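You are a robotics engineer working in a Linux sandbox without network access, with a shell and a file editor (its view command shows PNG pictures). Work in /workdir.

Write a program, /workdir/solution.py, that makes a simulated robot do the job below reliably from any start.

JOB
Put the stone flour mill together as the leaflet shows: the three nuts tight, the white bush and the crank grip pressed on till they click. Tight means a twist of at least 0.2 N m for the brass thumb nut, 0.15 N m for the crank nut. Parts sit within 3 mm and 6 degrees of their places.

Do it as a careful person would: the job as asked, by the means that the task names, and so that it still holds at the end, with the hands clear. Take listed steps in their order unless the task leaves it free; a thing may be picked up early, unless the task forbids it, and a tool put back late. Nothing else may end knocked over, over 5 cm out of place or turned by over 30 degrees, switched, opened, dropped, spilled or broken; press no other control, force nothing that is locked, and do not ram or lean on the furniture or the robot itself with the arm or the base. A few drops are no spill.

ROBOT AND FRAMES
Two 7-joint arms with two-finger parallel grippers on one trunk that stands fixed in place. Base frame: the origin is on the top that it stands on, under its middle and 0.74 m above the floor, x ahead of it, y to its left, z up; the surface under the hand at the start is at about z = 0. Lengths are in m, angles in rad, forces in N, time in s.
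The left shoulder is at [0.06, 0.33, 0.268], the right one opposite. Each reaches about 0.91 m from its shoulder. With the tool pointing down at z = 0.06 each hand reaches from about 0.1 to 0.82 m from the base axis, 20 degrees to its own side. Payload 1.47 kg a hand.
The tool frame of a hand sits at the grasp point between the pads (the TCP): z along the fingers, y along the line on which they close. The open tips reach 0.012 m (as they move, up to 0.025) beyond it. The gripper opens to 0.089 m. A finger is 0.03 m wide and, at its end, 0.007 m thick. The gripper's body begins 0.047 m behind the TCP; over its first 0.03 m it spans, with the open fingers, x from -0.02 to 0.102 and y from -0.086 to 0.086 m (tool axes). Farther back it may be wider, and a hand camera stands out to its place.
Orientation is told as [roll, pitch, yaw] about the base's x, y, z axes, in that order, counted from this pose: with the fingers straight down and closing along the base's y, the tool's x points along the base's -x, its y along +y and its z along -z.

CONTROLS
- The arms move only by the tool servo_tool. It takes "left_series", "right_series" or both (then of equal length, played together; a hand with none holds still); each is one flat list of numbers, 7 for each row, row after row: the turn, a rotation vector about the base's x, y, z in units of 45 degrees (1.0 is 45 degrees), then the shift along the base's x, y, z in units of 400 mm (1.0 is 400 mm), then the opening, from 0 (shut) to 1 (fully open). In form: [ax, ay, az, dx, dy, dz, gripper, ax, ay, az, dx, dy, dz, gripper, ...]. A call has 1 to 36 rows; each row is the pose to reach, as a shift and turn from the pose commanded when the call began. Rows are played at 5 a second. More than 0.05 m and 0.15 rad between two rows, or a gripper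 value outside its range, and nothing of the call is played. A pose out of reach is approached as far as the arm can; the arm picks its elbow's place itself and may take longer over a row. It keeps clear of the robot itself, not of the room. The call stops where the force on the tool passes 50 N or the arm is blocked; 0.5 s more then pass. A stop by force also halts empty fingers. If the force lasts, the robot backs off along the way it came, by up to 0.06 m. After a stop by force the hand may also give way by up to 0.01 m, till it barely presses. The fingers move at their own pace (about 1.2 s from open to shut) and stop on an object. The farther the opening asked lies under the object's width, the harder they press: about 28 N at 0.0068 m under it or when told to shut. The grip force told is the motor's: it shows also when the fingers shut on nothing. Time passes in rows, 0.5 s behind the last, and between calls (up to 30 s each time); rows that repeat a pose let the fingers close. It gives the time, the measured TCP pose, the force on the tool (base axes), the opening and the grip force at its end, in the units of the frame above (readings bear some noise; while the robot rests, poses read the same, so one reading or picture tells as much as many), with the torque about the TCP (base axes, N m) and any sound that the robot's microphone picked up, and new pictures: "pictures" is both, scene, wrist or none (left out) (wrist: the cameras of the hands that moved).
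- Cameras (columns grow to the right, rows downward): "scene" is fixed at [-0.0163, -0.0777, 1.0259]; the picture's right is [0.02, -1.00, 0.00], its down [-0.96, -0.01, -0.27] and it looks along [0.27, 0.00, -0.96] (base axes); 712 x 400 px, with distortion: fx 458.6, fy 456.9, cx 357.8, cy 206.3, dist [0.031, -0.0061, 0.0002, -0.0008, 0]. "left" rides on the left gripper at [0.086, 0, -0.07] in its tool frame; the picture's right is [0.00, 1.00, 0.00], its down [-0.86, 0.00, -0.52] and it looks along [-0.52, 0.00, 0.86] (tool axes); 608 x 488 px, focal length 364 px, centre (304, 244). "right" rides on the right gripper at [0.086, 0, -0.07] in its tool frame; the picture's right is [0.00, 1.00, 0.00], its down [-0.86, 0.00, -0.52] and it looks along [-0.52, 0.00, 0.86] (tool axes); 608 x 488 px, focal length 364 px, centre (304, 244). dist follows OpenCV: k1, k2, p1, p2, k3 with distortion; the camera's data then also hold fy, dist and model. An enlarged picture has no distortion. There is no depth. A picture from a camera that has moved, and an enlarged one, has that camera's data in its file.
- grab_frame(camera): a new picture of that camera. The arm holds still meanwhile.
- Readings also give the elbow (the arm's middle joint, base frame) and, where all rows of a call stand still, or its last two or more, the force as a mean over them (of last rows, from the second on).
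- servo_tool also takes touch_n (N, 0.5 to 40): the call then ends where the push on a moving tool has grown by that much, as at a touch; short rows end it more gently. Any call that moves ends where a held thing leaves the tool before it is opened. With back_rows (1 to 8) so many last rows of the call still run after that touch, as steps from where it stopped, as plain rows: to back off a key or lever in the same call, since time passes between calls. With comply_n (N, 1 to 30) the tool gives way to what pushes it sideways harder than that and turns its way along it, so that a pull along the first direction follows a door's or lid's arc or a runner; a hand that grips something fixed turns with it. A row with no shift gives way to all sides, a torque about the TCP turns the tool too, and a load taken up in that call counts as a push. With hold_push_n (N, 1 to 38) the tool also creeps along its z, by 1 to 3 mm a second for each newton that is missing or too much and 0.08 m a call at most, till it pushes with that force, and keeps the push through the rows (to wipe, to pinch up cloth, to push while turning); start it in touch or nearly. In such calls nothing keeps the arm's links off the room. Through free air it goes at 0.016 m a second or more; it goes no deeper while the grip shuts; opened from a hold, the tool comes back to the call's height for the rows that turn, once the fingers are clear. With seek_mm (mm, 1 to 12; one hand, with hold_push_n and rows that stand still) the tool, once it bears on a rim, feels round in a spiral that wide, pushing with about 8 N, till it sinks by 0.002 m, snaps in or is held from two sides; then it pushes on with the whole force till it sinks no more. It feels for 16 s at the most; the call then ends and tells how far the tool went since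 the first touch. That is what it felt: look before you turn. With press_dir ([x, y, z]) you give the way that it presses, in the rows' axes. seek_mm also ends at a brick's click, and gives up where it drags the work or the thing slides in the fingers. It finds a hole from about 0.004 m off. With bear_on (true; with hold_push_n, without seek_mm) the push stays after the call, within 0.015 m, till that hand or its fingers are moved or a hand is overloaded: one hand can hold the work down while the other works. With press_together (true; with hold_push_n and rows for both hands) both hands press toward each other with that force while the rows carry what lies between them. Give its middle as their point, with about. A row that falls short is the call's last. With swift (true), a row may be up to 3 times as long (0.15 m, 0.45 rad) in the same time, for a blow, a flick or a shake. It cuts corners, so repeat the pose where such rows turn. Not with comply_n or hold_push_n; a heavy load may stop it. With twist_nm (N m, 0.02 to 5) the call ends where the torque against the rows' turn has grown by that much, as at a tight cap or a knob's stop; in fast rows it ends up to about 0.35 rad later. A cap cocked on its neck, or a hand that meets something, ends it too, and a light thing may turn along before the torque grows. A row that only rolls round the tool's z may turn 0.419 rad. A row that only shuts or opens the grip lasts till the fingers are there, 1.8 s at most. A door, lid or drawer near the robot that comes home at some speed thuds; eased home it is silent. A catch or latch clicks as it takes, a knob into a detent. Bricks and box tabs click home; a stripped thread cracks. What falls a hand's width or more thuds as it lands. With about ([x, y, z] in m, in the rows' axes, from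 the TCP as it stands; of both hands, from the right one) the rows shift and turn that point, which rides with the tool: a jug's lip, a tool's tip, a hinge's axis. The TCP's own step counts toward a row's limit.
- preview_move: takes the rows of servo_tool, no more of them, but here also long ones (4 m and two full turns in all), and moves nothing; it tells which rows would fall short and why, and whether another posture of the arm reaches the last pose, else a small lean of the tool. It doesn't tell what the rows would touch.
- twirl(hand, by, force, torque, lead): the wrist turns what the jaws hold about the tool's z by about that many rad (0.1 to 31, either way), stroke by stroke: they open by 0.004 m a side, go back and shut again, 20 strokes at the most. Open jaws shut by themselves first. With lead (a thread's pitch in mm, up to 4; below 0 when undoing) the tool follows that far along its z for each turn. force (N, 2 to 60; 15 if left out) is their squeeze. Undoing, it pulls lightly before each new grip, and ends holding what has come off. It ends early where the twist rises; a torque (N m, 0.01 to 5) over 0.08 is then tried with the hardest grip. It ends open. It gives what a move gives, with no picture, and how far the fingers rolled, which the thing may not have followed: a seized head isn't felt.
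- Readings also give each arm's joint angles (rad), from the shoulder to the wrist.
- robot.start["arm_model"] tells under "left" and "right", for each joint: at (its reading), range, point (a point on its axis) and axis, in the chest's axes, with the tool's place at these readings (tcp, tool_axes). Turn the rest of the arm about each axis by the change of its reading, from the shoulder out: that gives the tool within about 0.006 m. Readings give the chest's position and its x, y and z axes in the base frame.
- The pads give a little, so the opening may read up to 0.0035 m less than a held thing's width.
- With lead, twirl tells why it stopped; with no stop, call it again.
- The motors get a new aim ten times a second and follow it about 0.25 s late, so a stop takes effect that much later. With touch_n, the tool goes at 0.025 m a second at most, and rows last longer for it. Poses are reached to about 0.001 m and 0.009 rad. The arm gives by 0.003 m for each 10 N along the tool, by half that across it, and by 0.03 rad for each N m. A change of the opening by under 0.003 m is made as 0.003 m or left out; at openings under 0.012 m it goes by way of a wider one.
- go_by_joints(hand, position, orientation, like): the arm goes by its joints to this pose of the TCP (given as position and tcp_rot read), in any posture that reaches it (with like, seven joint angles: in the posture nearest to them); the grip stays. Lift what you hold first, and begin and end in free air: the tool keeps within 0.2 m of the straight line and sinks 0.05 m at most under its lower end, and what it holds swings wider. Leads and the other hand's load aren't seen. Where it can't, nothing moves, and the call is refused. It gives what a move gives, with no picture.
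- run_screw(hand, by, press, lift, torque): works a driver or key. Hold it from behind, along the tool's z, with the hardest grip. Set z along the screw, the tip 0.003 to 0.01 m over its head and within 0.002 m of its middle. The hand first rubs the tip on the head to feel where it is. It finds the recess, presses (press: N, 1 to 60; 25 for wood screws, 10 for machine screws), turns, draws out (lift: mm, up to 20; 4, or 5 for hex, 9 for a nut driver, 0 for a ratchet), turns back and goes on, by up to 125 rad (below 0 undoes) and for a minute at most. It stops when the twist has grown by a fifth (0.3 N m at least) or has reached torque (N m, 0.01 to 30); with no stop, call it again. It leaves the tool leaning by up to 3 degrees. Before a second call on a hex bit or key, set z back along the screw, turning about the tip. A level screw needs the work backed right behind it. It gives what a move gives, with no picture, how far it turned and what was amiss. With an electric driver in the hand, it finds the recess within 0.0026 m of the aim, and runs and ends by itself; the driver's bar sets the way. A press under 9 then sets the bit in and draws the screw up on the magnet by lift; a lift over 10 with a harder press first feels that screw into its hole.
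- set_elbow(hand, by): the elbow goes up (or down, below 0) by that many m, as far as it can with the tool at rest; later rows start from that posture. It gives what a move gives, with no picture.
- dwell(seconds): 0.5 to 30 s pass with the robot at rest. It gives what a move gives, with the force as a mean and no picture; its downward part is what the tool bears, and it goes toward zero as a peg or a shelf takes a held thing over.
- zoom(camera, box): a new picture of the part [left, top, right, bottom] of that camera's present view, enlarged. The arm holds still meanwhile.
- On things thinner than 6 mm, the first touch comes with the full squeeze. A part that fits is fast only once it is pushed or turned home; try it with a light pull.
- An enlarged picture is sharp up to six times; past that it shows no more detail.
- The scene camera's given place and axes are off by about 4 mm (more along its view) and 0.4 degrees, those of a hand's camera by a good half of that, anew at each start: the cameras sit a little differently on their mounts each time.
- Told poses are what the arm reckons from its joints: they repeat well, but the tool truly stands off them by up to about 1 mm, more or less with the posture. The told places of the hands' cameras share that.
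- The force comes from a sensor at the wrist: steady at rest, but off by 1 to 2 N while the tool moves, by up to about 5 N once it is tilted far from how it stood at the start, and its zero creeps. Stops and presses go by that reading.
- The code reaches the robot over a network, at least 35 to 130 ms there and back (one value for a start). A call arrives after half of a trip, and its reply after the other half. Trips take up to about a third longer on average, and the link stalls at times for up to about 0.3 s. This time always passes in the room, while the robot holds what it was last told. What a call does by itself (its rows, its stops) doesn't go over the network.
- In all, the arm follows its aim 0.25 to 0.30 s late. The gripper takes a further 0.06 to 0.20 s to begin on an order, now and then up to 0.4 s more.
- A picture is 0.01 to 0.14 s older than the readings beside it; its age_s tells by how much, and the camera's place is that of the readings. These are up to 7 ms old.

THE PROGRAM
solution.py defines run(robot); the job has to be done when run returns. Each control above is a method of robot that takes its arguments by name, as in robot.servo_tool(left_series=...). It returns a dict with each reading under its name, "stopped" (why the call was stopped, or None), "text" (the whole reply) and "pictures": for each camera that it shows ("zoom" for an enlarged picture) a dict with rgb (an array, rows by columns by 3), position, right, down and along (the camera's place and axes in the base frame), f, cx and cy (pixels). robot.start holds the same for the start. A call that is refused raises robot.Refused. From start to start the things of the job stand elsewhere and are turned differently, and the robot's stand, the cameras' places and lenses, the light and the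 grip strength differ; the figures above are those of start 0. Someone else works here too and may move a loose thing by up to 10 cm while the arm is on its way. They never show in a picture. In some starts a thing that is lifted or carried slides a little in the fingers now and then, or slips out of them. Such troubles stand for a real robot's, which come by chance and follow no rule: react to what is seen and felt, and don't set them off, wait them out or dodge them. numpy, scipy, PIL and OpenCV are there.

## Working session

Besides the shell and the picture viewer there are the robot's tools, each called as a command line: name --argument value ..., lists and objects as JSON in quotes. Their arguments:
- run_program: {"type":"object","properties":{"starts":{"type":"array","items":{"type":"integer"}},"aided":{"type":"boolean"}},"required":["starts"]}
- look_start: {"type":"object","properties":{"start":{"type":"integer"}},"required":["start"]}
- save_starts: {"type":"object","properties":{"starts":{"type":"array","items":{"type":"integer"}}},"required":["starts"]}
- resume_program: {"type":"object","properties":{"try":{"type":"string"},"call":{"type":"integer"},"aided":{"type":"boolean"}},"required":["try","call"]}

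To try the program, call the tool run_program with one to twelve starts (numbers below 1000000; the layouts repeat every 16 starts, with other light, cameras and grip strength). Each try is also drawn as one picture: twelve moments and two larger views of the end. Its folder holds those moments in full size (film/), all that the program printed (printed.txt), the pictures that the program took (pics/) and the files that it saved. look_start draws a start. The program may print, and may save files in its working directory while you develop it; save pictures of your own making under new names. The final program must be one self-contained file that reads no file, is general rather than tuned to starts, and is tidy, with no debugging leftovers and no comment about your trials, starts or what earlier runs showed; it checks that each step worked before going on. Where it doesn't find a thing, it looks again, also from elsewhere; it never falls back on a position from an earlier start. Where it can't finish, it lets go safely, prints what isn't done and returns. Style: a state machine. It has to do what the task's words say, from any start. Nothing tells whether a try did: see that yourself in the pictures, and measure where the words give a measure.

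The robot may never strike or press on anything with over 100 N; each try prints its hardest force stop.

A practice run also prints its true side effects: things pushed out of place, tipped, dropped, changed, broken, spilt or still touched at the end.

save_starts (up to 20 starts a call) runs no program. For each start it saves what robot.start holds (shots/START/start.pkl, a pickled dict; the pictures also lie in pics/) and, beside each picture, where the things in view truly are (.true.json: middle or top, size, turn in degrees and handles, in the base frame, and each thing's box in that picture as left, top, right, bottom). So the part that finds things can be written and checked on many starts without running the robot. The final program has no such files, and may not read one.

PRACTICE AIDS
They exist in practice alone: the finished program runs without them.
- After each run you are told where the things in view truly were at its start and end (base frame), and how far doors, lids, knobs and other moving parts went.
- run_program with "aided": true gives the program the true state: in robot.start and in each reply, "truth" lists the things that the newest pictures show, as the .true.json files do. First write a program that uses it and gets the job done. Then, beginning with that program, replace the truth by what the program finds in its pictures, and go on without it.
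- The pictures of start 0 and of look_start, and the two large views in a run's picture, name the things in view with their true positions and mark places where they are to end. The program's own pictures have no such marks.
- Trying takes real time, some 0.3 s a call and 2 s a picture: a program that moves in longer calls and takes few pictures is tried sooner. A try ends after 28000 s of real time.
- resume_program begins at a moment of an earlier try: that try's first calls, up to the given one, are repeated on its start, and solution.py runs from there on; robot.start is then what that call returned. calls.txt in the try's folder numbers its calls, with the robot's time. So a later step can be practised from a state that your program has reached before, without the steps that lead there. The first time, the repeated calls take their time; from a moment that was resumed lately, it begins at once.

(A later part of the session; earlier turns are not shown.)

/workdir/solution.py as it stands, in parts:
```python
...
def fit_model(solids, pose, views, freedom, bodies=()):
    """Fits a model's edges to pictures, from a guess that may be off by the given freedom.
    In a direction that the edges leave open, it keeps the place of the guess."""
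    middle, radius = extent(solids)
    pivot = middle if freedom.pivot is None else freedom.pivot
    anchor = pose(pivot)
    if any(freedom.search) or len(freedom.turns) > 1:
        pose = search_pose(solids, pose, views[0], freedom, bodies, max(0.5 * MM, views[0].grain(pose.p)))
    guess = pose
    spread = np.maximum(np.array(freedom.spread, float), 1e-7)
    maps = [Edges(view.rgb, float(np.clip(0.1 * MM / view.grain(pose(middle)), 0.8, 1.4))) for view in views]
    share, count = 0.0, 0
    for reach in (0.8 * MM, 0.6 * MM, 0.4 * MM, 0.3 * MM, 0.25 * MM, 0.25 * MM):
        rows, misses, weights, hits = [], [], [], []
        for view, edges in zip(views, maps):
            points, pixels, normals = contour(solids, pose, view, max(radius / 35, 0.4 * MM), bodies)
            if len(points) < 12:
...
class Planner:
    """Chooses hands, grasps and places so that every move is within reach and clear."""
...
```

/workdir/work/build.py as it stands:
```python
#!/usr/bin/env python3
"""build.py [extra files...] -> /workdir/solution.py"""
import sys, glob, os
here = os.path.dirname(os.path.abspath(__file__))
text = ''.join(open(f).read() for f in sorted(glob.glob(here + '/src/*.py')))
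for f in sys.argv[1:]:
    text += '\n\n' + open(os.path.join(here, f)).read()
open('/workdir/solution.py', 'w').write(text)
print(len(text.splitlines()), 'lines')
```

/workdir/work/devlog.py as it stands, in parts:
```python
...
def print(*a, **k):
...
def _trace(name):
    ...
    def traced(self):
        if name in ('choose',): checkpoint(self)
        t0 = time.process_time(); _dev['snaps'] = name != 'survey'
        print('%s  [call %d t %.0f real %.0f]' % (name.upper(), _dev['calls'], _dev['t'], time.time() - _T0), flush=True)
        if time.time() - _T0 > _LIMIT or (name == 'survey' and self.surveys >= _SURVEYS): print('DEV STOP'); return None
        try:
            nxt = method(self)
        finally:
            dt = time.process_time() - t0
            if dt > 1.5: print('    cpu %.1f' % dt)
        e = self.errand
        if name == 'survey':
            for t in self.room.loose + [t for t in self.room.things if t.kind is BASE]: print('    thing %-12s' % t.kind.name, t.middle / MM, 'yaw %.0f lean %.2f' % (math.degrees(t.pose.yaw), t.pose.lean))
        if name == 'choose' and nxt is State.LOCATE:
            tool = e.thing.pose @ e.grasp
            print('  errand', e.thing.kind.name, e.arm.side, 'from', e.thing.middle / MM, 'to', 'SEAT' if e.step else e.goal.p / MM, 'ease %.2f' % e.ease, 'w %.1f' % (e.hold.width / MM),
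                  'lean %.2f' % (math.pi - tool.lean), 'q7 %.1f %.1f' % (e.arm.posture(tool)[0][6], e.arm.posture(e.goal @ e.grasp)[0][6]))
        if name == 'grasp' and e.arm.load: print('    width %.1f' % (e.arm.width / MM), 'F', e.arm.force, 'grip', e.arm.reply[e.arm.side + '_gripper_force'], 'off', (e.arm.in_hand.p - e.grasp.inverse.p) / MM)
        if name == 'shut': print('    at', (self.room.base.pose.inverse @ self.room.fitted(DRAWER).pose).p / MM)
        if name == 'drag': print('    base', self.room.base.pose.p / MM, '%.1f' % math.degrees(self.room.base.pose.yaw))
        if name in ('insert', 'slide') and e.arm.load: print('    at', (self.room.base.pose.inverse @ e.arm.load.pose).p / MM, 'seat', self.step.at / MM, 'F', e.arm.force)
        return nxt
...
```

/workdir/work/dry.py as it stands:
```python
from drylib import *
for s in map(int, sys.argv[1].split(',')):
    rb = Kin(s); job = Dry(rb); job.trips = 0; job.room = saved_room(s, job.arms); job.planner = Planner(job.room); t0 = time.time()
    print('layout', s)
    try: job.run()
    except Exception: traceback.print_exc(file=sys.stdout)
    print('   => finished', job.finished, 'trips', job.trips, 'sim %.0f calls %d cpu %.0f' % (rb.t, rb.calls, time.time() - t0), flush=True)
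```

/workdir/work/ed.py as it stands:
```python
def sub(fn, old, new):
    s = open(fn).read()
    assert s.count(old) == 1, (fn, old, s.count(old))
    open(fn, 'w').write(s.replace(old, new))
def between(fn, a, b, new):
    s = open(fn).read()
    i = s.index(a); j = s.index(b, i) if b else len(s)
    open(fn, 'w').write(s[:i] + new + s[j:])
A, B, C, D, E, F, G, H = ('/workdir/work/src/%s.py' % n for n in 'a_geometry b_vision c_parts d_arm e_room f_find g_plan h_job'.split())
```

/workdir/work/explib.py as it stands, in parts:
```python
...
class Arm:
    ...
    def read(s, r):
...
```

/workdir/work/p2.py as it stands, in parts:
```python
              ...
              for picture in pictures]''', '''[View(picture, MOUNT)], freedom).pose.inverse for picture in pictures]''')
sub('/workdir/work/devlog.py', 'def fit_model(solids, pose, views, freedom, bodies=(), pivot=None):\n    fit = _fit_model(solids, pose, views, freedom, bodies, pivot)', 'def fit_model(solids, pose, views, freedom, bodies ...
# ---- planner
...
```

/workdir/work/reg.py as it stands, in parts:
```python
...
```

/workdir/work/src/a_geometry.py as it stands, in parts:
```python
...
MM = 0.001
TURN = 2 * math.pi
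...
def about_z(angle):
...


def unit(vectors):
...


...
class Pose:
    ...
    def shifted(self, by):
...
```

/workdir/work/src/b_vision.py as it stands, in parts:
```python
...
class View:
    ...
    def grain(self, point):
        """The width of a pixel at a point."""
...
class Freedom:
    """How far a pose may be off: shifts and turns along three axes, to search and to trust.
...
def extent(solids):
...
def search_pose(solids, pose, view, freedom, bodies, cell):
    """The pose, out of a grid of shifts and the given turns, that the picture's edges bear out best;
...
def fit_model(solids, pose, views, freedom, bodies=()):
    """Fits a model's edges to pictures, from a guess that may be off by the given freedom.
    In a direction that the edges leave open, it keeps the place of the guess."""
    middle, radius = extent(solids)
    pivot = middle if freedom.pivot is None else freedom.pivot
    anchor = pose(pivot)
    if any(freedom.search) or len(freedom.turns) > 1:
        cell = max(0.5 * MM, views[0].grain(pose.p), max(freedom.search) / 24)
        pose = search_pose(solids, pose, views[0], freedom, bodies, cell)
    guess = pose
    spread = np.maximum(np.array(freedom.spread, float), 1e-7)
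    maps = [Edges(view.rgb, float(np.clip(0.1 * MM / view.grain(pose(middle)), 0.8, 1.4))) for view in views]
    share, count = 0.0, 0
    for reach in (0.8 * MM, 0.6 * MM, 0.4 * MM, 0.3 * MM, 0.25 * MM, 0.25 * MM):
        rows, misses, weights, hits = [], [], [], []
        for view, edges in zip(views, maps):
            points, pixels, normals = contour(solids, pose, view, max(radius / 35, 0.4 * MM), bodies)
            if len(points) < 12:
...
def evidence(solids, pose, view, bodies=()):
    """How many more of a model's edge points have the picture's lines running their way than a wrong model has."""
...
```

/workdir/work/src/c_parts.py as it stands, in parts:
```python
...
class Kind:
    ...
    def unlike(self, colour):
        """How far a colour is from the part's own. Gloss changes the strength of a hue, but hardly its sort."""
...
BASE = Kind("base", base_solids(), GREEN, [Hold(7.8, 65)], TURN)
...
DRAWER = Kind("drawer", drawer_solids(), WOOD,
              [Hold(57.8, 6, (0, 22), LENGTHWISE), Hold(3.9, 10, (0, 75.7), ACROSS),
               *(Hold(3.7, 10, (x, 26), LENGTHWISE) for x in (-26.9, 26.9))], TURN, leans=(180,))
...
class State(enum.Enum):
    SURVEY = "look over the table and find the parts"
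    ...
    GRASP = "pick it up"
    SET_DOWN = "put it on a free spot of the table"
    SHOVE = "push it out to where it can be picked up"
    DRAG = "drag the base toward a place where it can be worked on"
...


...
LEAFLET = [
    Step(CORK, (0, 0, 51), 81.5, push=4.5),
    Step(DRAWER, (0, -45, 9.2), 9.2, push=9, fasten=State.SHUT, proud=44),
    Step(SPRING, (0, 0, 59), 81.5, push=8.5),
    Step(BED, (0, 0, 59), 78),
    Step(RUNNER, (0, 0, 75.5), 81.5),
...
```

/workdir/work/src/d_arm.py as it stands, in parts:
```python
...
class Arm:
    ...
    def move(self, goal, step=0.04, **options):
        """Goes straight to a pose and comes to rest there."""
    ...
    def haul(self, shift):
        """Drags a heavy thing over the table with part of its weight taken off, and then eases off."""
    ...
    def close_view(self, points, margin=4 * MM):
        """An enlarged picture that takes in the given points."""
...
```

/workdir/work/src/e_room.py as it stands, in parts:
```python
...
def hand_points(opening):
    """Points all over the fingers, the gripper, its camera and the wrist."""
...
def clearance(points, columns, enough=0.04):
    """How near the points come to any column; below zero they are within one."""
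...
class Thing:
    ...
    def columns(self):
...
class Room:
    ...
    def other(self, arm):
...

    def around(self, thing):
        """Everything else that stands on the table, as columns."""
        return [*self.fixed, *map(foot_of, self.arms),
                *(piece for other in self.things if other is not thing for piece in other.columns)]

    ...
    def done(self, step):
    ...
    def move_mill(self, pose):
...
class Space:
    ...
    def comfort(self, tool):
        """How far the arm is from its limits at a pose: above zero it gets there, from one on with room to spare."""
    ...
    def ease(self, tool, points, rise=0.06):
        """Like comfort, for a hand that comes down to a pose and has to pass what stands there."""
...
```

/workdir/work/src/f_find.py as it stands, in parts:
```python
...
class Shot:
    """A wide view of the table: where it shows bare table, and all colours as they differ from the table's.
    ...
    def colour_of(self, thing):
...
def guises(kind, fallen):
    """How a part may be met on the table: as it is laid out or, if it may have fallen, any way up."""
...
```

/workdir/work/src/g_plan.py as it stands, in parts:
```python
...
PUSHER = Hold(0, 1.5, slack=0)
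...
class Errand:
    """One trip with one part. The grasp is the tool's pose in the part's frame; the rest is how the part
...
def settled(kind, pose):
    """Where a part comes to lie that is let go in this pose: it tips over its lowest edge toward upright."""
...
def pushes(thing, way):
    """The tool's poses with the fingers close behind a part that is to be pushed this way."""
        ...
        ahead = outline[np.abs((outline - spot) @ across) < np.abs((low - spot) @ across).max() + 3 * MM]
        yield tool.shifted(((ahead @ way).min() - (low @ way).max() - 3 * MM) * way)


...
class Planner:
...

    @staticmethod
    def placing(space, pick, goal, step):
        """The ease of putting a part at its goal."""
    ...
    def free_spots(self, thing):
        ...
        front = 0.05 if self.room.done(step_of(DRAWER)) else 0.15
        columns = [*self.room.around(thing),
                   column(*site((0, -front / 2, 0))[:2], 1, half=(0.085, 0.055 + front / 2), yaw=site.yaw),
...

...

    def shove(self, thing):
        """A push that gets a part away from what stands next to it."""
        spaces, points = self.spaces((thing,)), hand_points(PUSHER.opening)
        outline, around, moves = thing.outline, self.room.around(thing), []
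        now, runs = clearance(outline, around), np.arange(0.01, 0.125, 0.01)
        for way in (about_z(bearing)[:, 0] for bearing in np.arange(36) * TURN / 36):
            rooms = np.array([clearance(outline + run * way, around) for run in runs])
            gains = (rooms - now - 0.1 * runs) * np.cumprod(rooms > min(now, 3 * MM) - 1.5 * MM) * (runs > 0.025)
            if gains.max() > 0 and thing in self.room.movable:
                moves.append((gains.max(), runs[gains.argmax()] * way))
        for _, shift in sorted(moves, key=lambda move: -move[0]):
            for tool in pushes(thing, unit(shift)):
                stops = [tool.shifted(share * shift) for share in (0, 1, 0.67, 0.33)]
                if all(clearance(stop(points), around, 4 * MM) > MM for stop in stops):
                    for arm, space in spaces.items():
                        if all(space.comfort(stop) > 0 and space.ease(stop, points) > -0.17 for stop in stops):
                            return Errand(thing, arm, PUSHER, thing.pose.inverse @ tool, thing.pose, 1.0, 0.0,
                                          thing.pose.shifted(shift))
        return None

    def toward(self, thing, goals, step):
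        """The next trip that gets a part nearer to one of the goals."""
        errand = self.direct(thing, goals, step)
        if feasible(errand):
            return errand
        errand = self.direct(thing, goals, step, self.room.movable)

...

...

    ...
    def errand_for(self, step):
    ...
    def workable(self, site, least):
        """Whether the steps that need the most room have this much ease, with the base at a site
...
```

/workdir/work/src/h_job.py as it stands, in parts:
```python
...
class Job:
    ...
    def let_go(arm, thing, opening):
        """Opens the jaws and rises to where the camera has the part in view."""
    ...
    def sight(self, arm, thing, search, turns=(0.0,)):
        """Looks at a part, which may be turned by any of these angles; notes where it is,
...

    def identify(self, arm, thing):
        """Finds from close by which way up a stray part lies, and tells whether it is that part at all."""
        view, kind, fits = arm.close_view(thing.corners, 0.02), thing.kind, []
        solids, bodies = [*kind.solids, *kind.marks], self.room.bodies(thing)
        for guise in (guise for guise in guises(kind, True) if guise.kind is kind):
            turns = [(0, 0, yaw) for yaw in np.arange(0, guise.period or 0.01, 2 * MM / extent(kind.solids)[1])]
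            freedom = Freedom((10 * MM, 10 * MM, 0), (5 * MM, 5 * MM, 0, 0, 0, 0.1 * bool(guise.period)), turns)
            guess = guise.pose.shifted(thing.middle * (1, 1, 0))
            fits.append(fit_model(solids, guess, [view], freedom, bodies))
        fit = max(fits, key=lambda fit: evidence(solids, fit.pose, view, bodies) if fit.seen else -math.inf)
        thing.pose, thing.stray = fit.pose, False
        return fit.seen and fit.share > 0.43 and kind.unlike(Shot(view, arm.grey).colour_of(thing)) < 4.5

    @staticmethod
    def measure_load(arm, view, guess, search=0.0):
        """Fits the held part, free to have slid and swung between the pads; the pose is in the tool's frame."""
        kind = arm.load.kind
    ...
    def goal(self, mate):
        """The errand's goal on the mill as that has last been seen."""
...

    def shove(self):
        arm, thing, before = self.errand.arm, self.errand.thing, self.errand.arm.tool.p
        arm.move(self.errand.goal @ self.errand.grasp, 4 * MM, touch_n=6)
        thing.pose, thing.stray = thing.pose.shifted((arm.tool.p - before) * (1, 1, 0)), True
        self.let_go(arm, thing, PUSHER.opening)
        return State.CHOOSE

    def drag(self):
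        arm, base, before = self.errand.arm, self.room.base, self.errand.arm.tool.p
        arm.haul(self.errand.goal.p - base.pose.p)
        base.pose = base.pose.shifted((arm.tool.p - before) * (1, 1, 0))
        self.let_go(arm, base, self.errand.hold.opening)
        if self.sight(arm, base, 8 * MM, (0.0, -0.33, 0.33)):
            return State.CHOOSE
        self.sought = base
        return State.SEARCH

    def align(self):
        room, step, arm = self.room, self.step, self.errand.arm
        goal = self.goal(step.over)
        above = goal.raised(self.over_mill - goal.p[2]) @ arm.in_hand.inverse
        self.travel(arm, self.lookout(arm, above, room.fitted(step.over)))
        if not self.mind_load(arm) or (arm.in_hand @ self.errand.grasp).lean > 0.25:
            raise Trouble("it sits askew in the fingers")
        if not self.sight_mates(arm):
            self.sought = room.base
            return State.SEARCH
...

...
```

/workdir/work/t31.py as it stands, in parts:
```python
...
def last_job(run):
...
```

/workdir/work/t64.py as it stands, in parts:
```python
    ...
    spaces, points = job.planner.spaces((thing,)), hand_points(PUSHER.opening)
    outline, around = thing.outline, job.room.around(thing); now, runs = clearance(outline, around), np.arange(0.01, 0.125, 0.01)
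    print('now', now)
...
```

View /workdir/work/m.png

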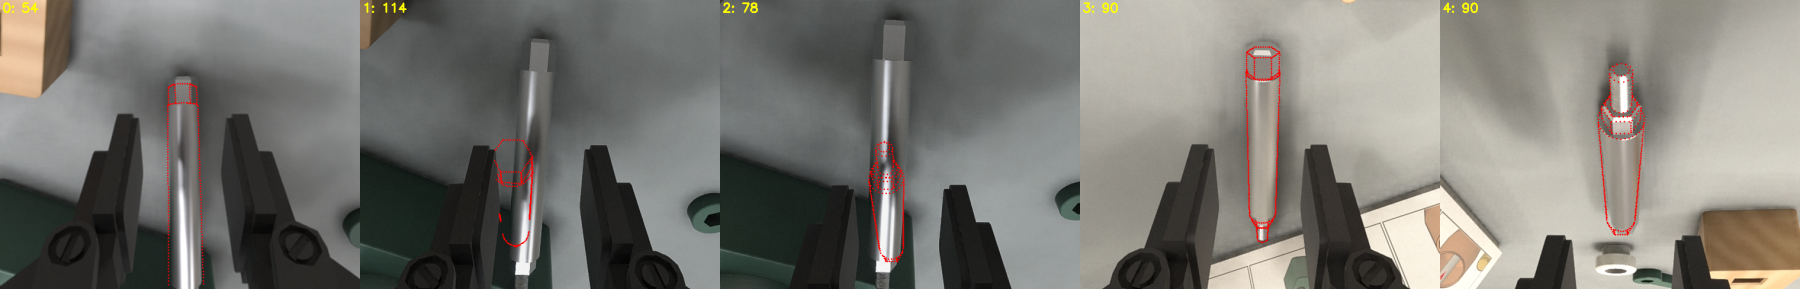

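```bash
cd /workdir/work; python3 - <<'EOF'
from ed import *
sub(B, '''        cell = max(0.5 * MM, views[0].grain(pose.p), max(freedom.search) / 24)
        pose = search_pose(solids, pose, views[0], freedom, bodies, cell)
''', '''        pose = search_pose(solids, pose, views[0], freedom, bodies, max(0.5 * MM, views[0].grain(pose.p)))
''')
between(H, '    def identify(self, arm, thing):', '    @staticmethod\n    def measure_load', '''    def identify(self, arm, thing):
        """Finds from close by which way up a stray part lies, and tells whether it is that part at all.
        The more often it has been missed, the less is asked of the fit, for it may be leaning on something."""
        view, kind, fits = arm.close_view(thing.corners, 0.02), thing.kind, []
        solids, bodies = [*kind.solids, *kind.marks], self.room.bodies(thing)
        least = 0.45 - 0.025 * sum(other.kind is kind for other in self.room.doubts)
        for guise in (guise for guise in guises(kind, True) if guise.kind is kind):
            turns = [(0, 0, yaw) for yaw in np.arange(0, guise.period or 0.01, 2 * MM / extent(solids)[1])]
            freedom = Freedom((10 * MM, 10 * MM, 0), (5 * MM, 5 * MM, 0, 0, 0, 0.1 * bool(guise.period)), turns)
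            fits.append(fit_model(solids, guise.pose.shifted(thing.middle * (1, 1, 0)), [view], freedom, bodies))
        poses = [fit.pose for fit in fits if fit.seen and fit.share > least]
        thing.pose = max(poses, key=lambda pose: evidence(solids, pose, view, bodies), default=thing.pose)
        thing.stray = False
        return bool(poses) and kind.unlike(Shot(view, arm.grey).colour_of(thing)) < 4.5

''')
between(H, '    def shove(self):', '    def align(self):', '''    def shove(self):
        errand, arm, before = self.errand, self.errand.arm, self.errand.arm.tool.p
        arm.move(errand.goal @ errand.grasp, 4 * MM, touch_n=30 if errand.thing.kind is BASE else 6)
        shift = arm.tool.p - before
        arm.move(arm.aim.shifted(6 * MM * unit(errand.thing.pose.p - errand.goal.p)))
        return self.after_sliding(shift * (1, 1, 0))

    def drag(self):
        arm, before = self.errand.arm, self.errand.arm.tool.p
        arm.haul(self.errand.goal.p - self.room.base.pose.p)
        return self.after_sliding((arm.tool.p - before) * (1, 1, 0))

    def after_sliding(self, shift):
        """Notes that the errand's part has been slid over the table. The mill is looked at anew."""
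        arm, thing = self.errand.arm, self.errand.thing
        self.let_go(arm, thing, self.errand.hold.opening)
        if thing.kind is not BASE:
            thing.pose, thing.stray = thing.pose.shifted(shift), True
            return State.CHOOSE
        self.room.move_mill(thing.pose.shifted(shift))
        if self.sight(arm, thing, 8 * MM, (0.0, -0.33, 0.33)):
            return State.CHOOSE
        self.sought = thing
        return State.SEARCH

''')
between(G, '    def shove(self, thing):', '    def toward(self', '''    def shove(self, thing):
        """A push that gets a part away from what stands next to it, or else the mill away from the part."""
        room, base, around = self.room, self.room.base, self.room.around([thing])
        ways = [about_z(bearing)[:, 0] for bearing in np.arange(36) * TURN / 36] * (thing in room.movable)
        pushed = (self.push([thing], shift) for shift in escapes(thing.outline, ways, around, around))
        outline = np.vstack([part.outline for part in room.mill if part.kind in (BASE, DRAWER)])
        ways = [side * axis for axis in base.pose.R.T[:2] for side in (-1, 1)]
        moved = (self.push([base, *room.mill], shift)
                 for shift in escapes(outline, ways, room.around(room.mill), thing.columns)
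                 if self.workable(base.pose.shifted(shift), 0.1))
        return next(filter(None, itertools.chain(pushed, moved)), None)

    def push(self, things, shift):
        """A push with the closed fingers that moves the first of these things, and the others with it."""
        thing, spaces, points = things[0], self.spaces(things), hand_points(PUSHER.opening)
        around, riders = self.room.around(things), [piece for rider in things[1:] for piece in rider.columns]
        for tool in pushes(thing, unit(shift)):
            stops = [tool.shifted(share * shift) for share in (0, 1, 0.67, 0.33)]
            if clearance(tool(points), riders + around) > MM and all(clearance(stop(points), around) > MM for stop in stops):
                for arm, space in spaces.items():
                    if all(space.comfort(stop) > 0 and space.ease(stop, points) > -0.17 for stop in stops):
                        return Errand(thing, arm, PUSHER, thing.pose.inverse @ tool, thing.pose, 1.0, 0.0,
                                      thing.pose.shifted(shift))
        return None

''')
sub(G, '''        yield tool.shifted(((ahead @ way).min() - (low @ way).max() - 3 * MM) * way)
''', '''        lead = low[np.argmax(low @ way - 0.05 * low[:, 2])]
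        if lead[2] < 0.04:
            yield tool.shifted(((ahead @ way).min() - (low @ way).max() - 3 * MM) * way)


def escapes(outline, ways, around, crowd):
    """The shifts along these ways that get an outline away from some columns and run into none; the best first."""
    runs, least, moves = np.arange(0.01, 0.125, 0.01), min(clearance(outline, around), 3 * MM) - 1.5 * MM, []
    for way in ways:
        free = np.cumprod([clearance(outline + run * way, around) > least for run in runs]) * (runs > 0.025)
        rooms = np.array([clearance(outline + run * way, crowd) for run in runs])
        gains = (rooms - clearance(outline, crowd) - 0.1 * runs) * free
        moves += [(gains.max(), runs[gains.argmax()] * way)] * bool(gains.max() > 0)
    return [shift for _, shift in sorted(moves, key=lambda move: -move[0])]
''')
sub(E, '''    def around(self, thing):
        """Everything else that stands on the table, as columns."""
        return [*self.fixed, *map(foot_of, self.arms),
                *(piece for other in self.things if other is not thing for piece in other.columns)]''', '''    def around(self, things):
        """Everything else that stands on the table, as columns."""
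        return [*self.fixed, *map(foot_of, self.arms),
                *(piece for other in self.things if other not in things for piece in other.columns)]''')
sub(G, '*self.room.around(thing),', '*self.room.around([thing]),')
sub(C, 'SHOVE = "push it out to where it can be picked up"', 'SHOVE = "push it out to where it can be picked up, or the mill away from it"')
EOF
sed -i 's/room.around(thing)/room.around([thing])/g' inject.py dry3.py t64.py; grep -n "around(" src/*.py *.py | grep -v "\[thing\]"
cat > t66.py <<'EOF'
from tp import *
for run in ('039_start106', '039_start110', '039_start113', '039_start107'):
    job = last_job(run); step = next(s for s in LEAFLET if not job.room.done(s))
    for _ in range(5):
        t0 = time.process_time(); e = job.planner.errand_for(step)
        print(run, e and (e.thing.kind.name, e.arm.side, e.hold is PUSHER, (e.goal.p - e.thing.pose.p).round(3), 'lean %.1f' % (math.pi - (e.thing.pose @ e.grasp).lean), bool(e.step)), '%.1f s' % (time.process_time() - t0))
        if not e or e.step: break
        if e.thing.kind is BASE: job.room.move_mill(e.goal)
        else: e.thing.pose = settled(e.thing.kind, e.goal)
EOF
python3 t66.py; (python3 dry3.py 0,1,2,4 1 wall > d3a.txt &  python3 dry3.py 7,8,9,10 1 wall > d3b.txt; wait); cat d3a.txt d3b.txt | cut -c1-170
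```

```text
src/e_room.py:163:    def around(self, things):
src/g_plan.py:285:                 for shift in escapes(outline, ways, room.around(room.mill), thing.columns)
src/g_plan.py:292:        around, riders = self.room.around(things), [piece for rider in things[1:] for piece in rider.columns]
p13.py:34:        outline, around, moves = thing.pose(part_points(thing.kind)), self.room.around(thing), []
p13.py:49:                   column(''', '''        columns = [*self.room.around(thing),
p13.py:54:    def missing(self):''', '''    def around(self, thing):
039_start106 ('washer', 'right', True, array([-0.035, -0.061,  0.   ]), 'lean 0.6', False) 6.6 s
039_start106 ('washer', 'left', False, array([-0.031,  0.123,  0.184]), 'lean 0.0', True) 0.2 s
039_start110 ('base', 'right', True, array([-0.004, -0.04 , -0.   ]), 'lean 0.4', False) 11.7 s
039_start110 ('brass nut', 'left', False, array([-0.051, -0.07 ,  0.114]), 'lean 0.0', True) 0.1 s
039_start113 None 8.1 s
039_start107 None 13.7 s
Counter({'ok': 68})
Counter({'ok': 68})
```

```bash
cd /workdir/work; cat > inject2.py <<'EOF'
# ---- development harness: one push of the mill made on purpose
_errand_for = Planner.errand_for
def _pushing_errand_for(self, step):
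    seed = int(os.getcwd().split('start')[-1]); room = self.room
    if seed % 2 == 0 and LEAFLET.index(step) >= (3, 8, 12, 15, 16, 18)[seed // 2 % 6] and not self.__dict__.get('pushed'):
        self.pushed = True; base = room.base; rng = np.random.default_rng(seed)
        outline = np.vstack([part.outline for part in room.mill if part.kind in (BASE, DRAWER)])
        ways = [side * axis for axis in base.pose.R.T[:2] for side in (-1, 1)]; rng.shuffle(ways)
        for run, way in itertools.product((0.06, 0.03), ways):
            if min(clearance(outline + k * run * way, room.around(room.mill)) for k in (0.3, 0.6, 1)) > 0.004 and self.workable(base.pose.shifted(run * way), 0.1):
                e = self.push([base, *room.mill], run * way)
                if e: print('    PUSHING THE MILL', run * way, 'yaw %.1f' % math.degrees(base.pose.yaw)); return e
    return _errand_for(self, step)
Planner.errand_for = _pushing_errand_for
EOF
python3 - <<'EOF'
from ed import *
sub('/workdir/work/devlog.py', "if name == 'drag': print(", "if name in ('drag', 'shove'): print(")
EOF
(python3 reg.py 0,3,5,8 > r1.txt 2>&1 & python3 dry.py 1,3,6,11 > r2.txt 2>&1; wait); tail -8 r1.txt | cut -c1-200; tail -8 r2.txt | cut -c1-200; python3 build.py devlog.py inject2.py; python3 -c "import ast; ast.parse(open('/workdir/solution.py').read())"; df -h /workdir | tail -1
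```

```text
0 second pass 0 missing [] bad [] cpu 15
3 second pass 0 missing [] bad [] cpu 14
5 second pass 1 missing [] bad [] cpu 15
8 second pass 0 missing [] bad [] cpu 15
   cork pad: base right from [ 0.14 -0.14] to (array([ 0.18, -0.12]), -153) ease 1.18 w 8 lean 0.20 cpu 0
   cork pad: base right from [ 0.19 -0.12] to (array([ 0.23, -0.1 ]), -153) ease 1.18 w 8 lean 0.00 cpu 1
   drawer: brass nut right from [ 0.18 -0.01] to (array([ 0.36, -0.02]), -30) ease 1.19 w 25 lean 0.00 cpu 1
   runner stone: runner stone left from [0.17 0.26] to (array([0.18, 0.17]), -60) ease 0.92 w 48 lean 0.60 cpu 0
   pillar: pillar right from [ 0.22 -0.29] to (array([ 0.25, -0.3 ]), 0) ease 1.19 w 18 lean 0.40 cpu 1
   pillar: pillar left from [ 0.25 -0.3 ] to SEAT ease 0.28 w 18 lean 0.00 cpu 0
   crank grip: crank grip left from [0.25 0.32] to (array([ 0.42, -0.1 ]), 60) ease 0.58 w 25 lean 0.60 cpu 1
   => finished True trips 27 sim 666 calls 392 cpu 20
2807 lines
/dev/vda        252G   15G   67G  18% /
```

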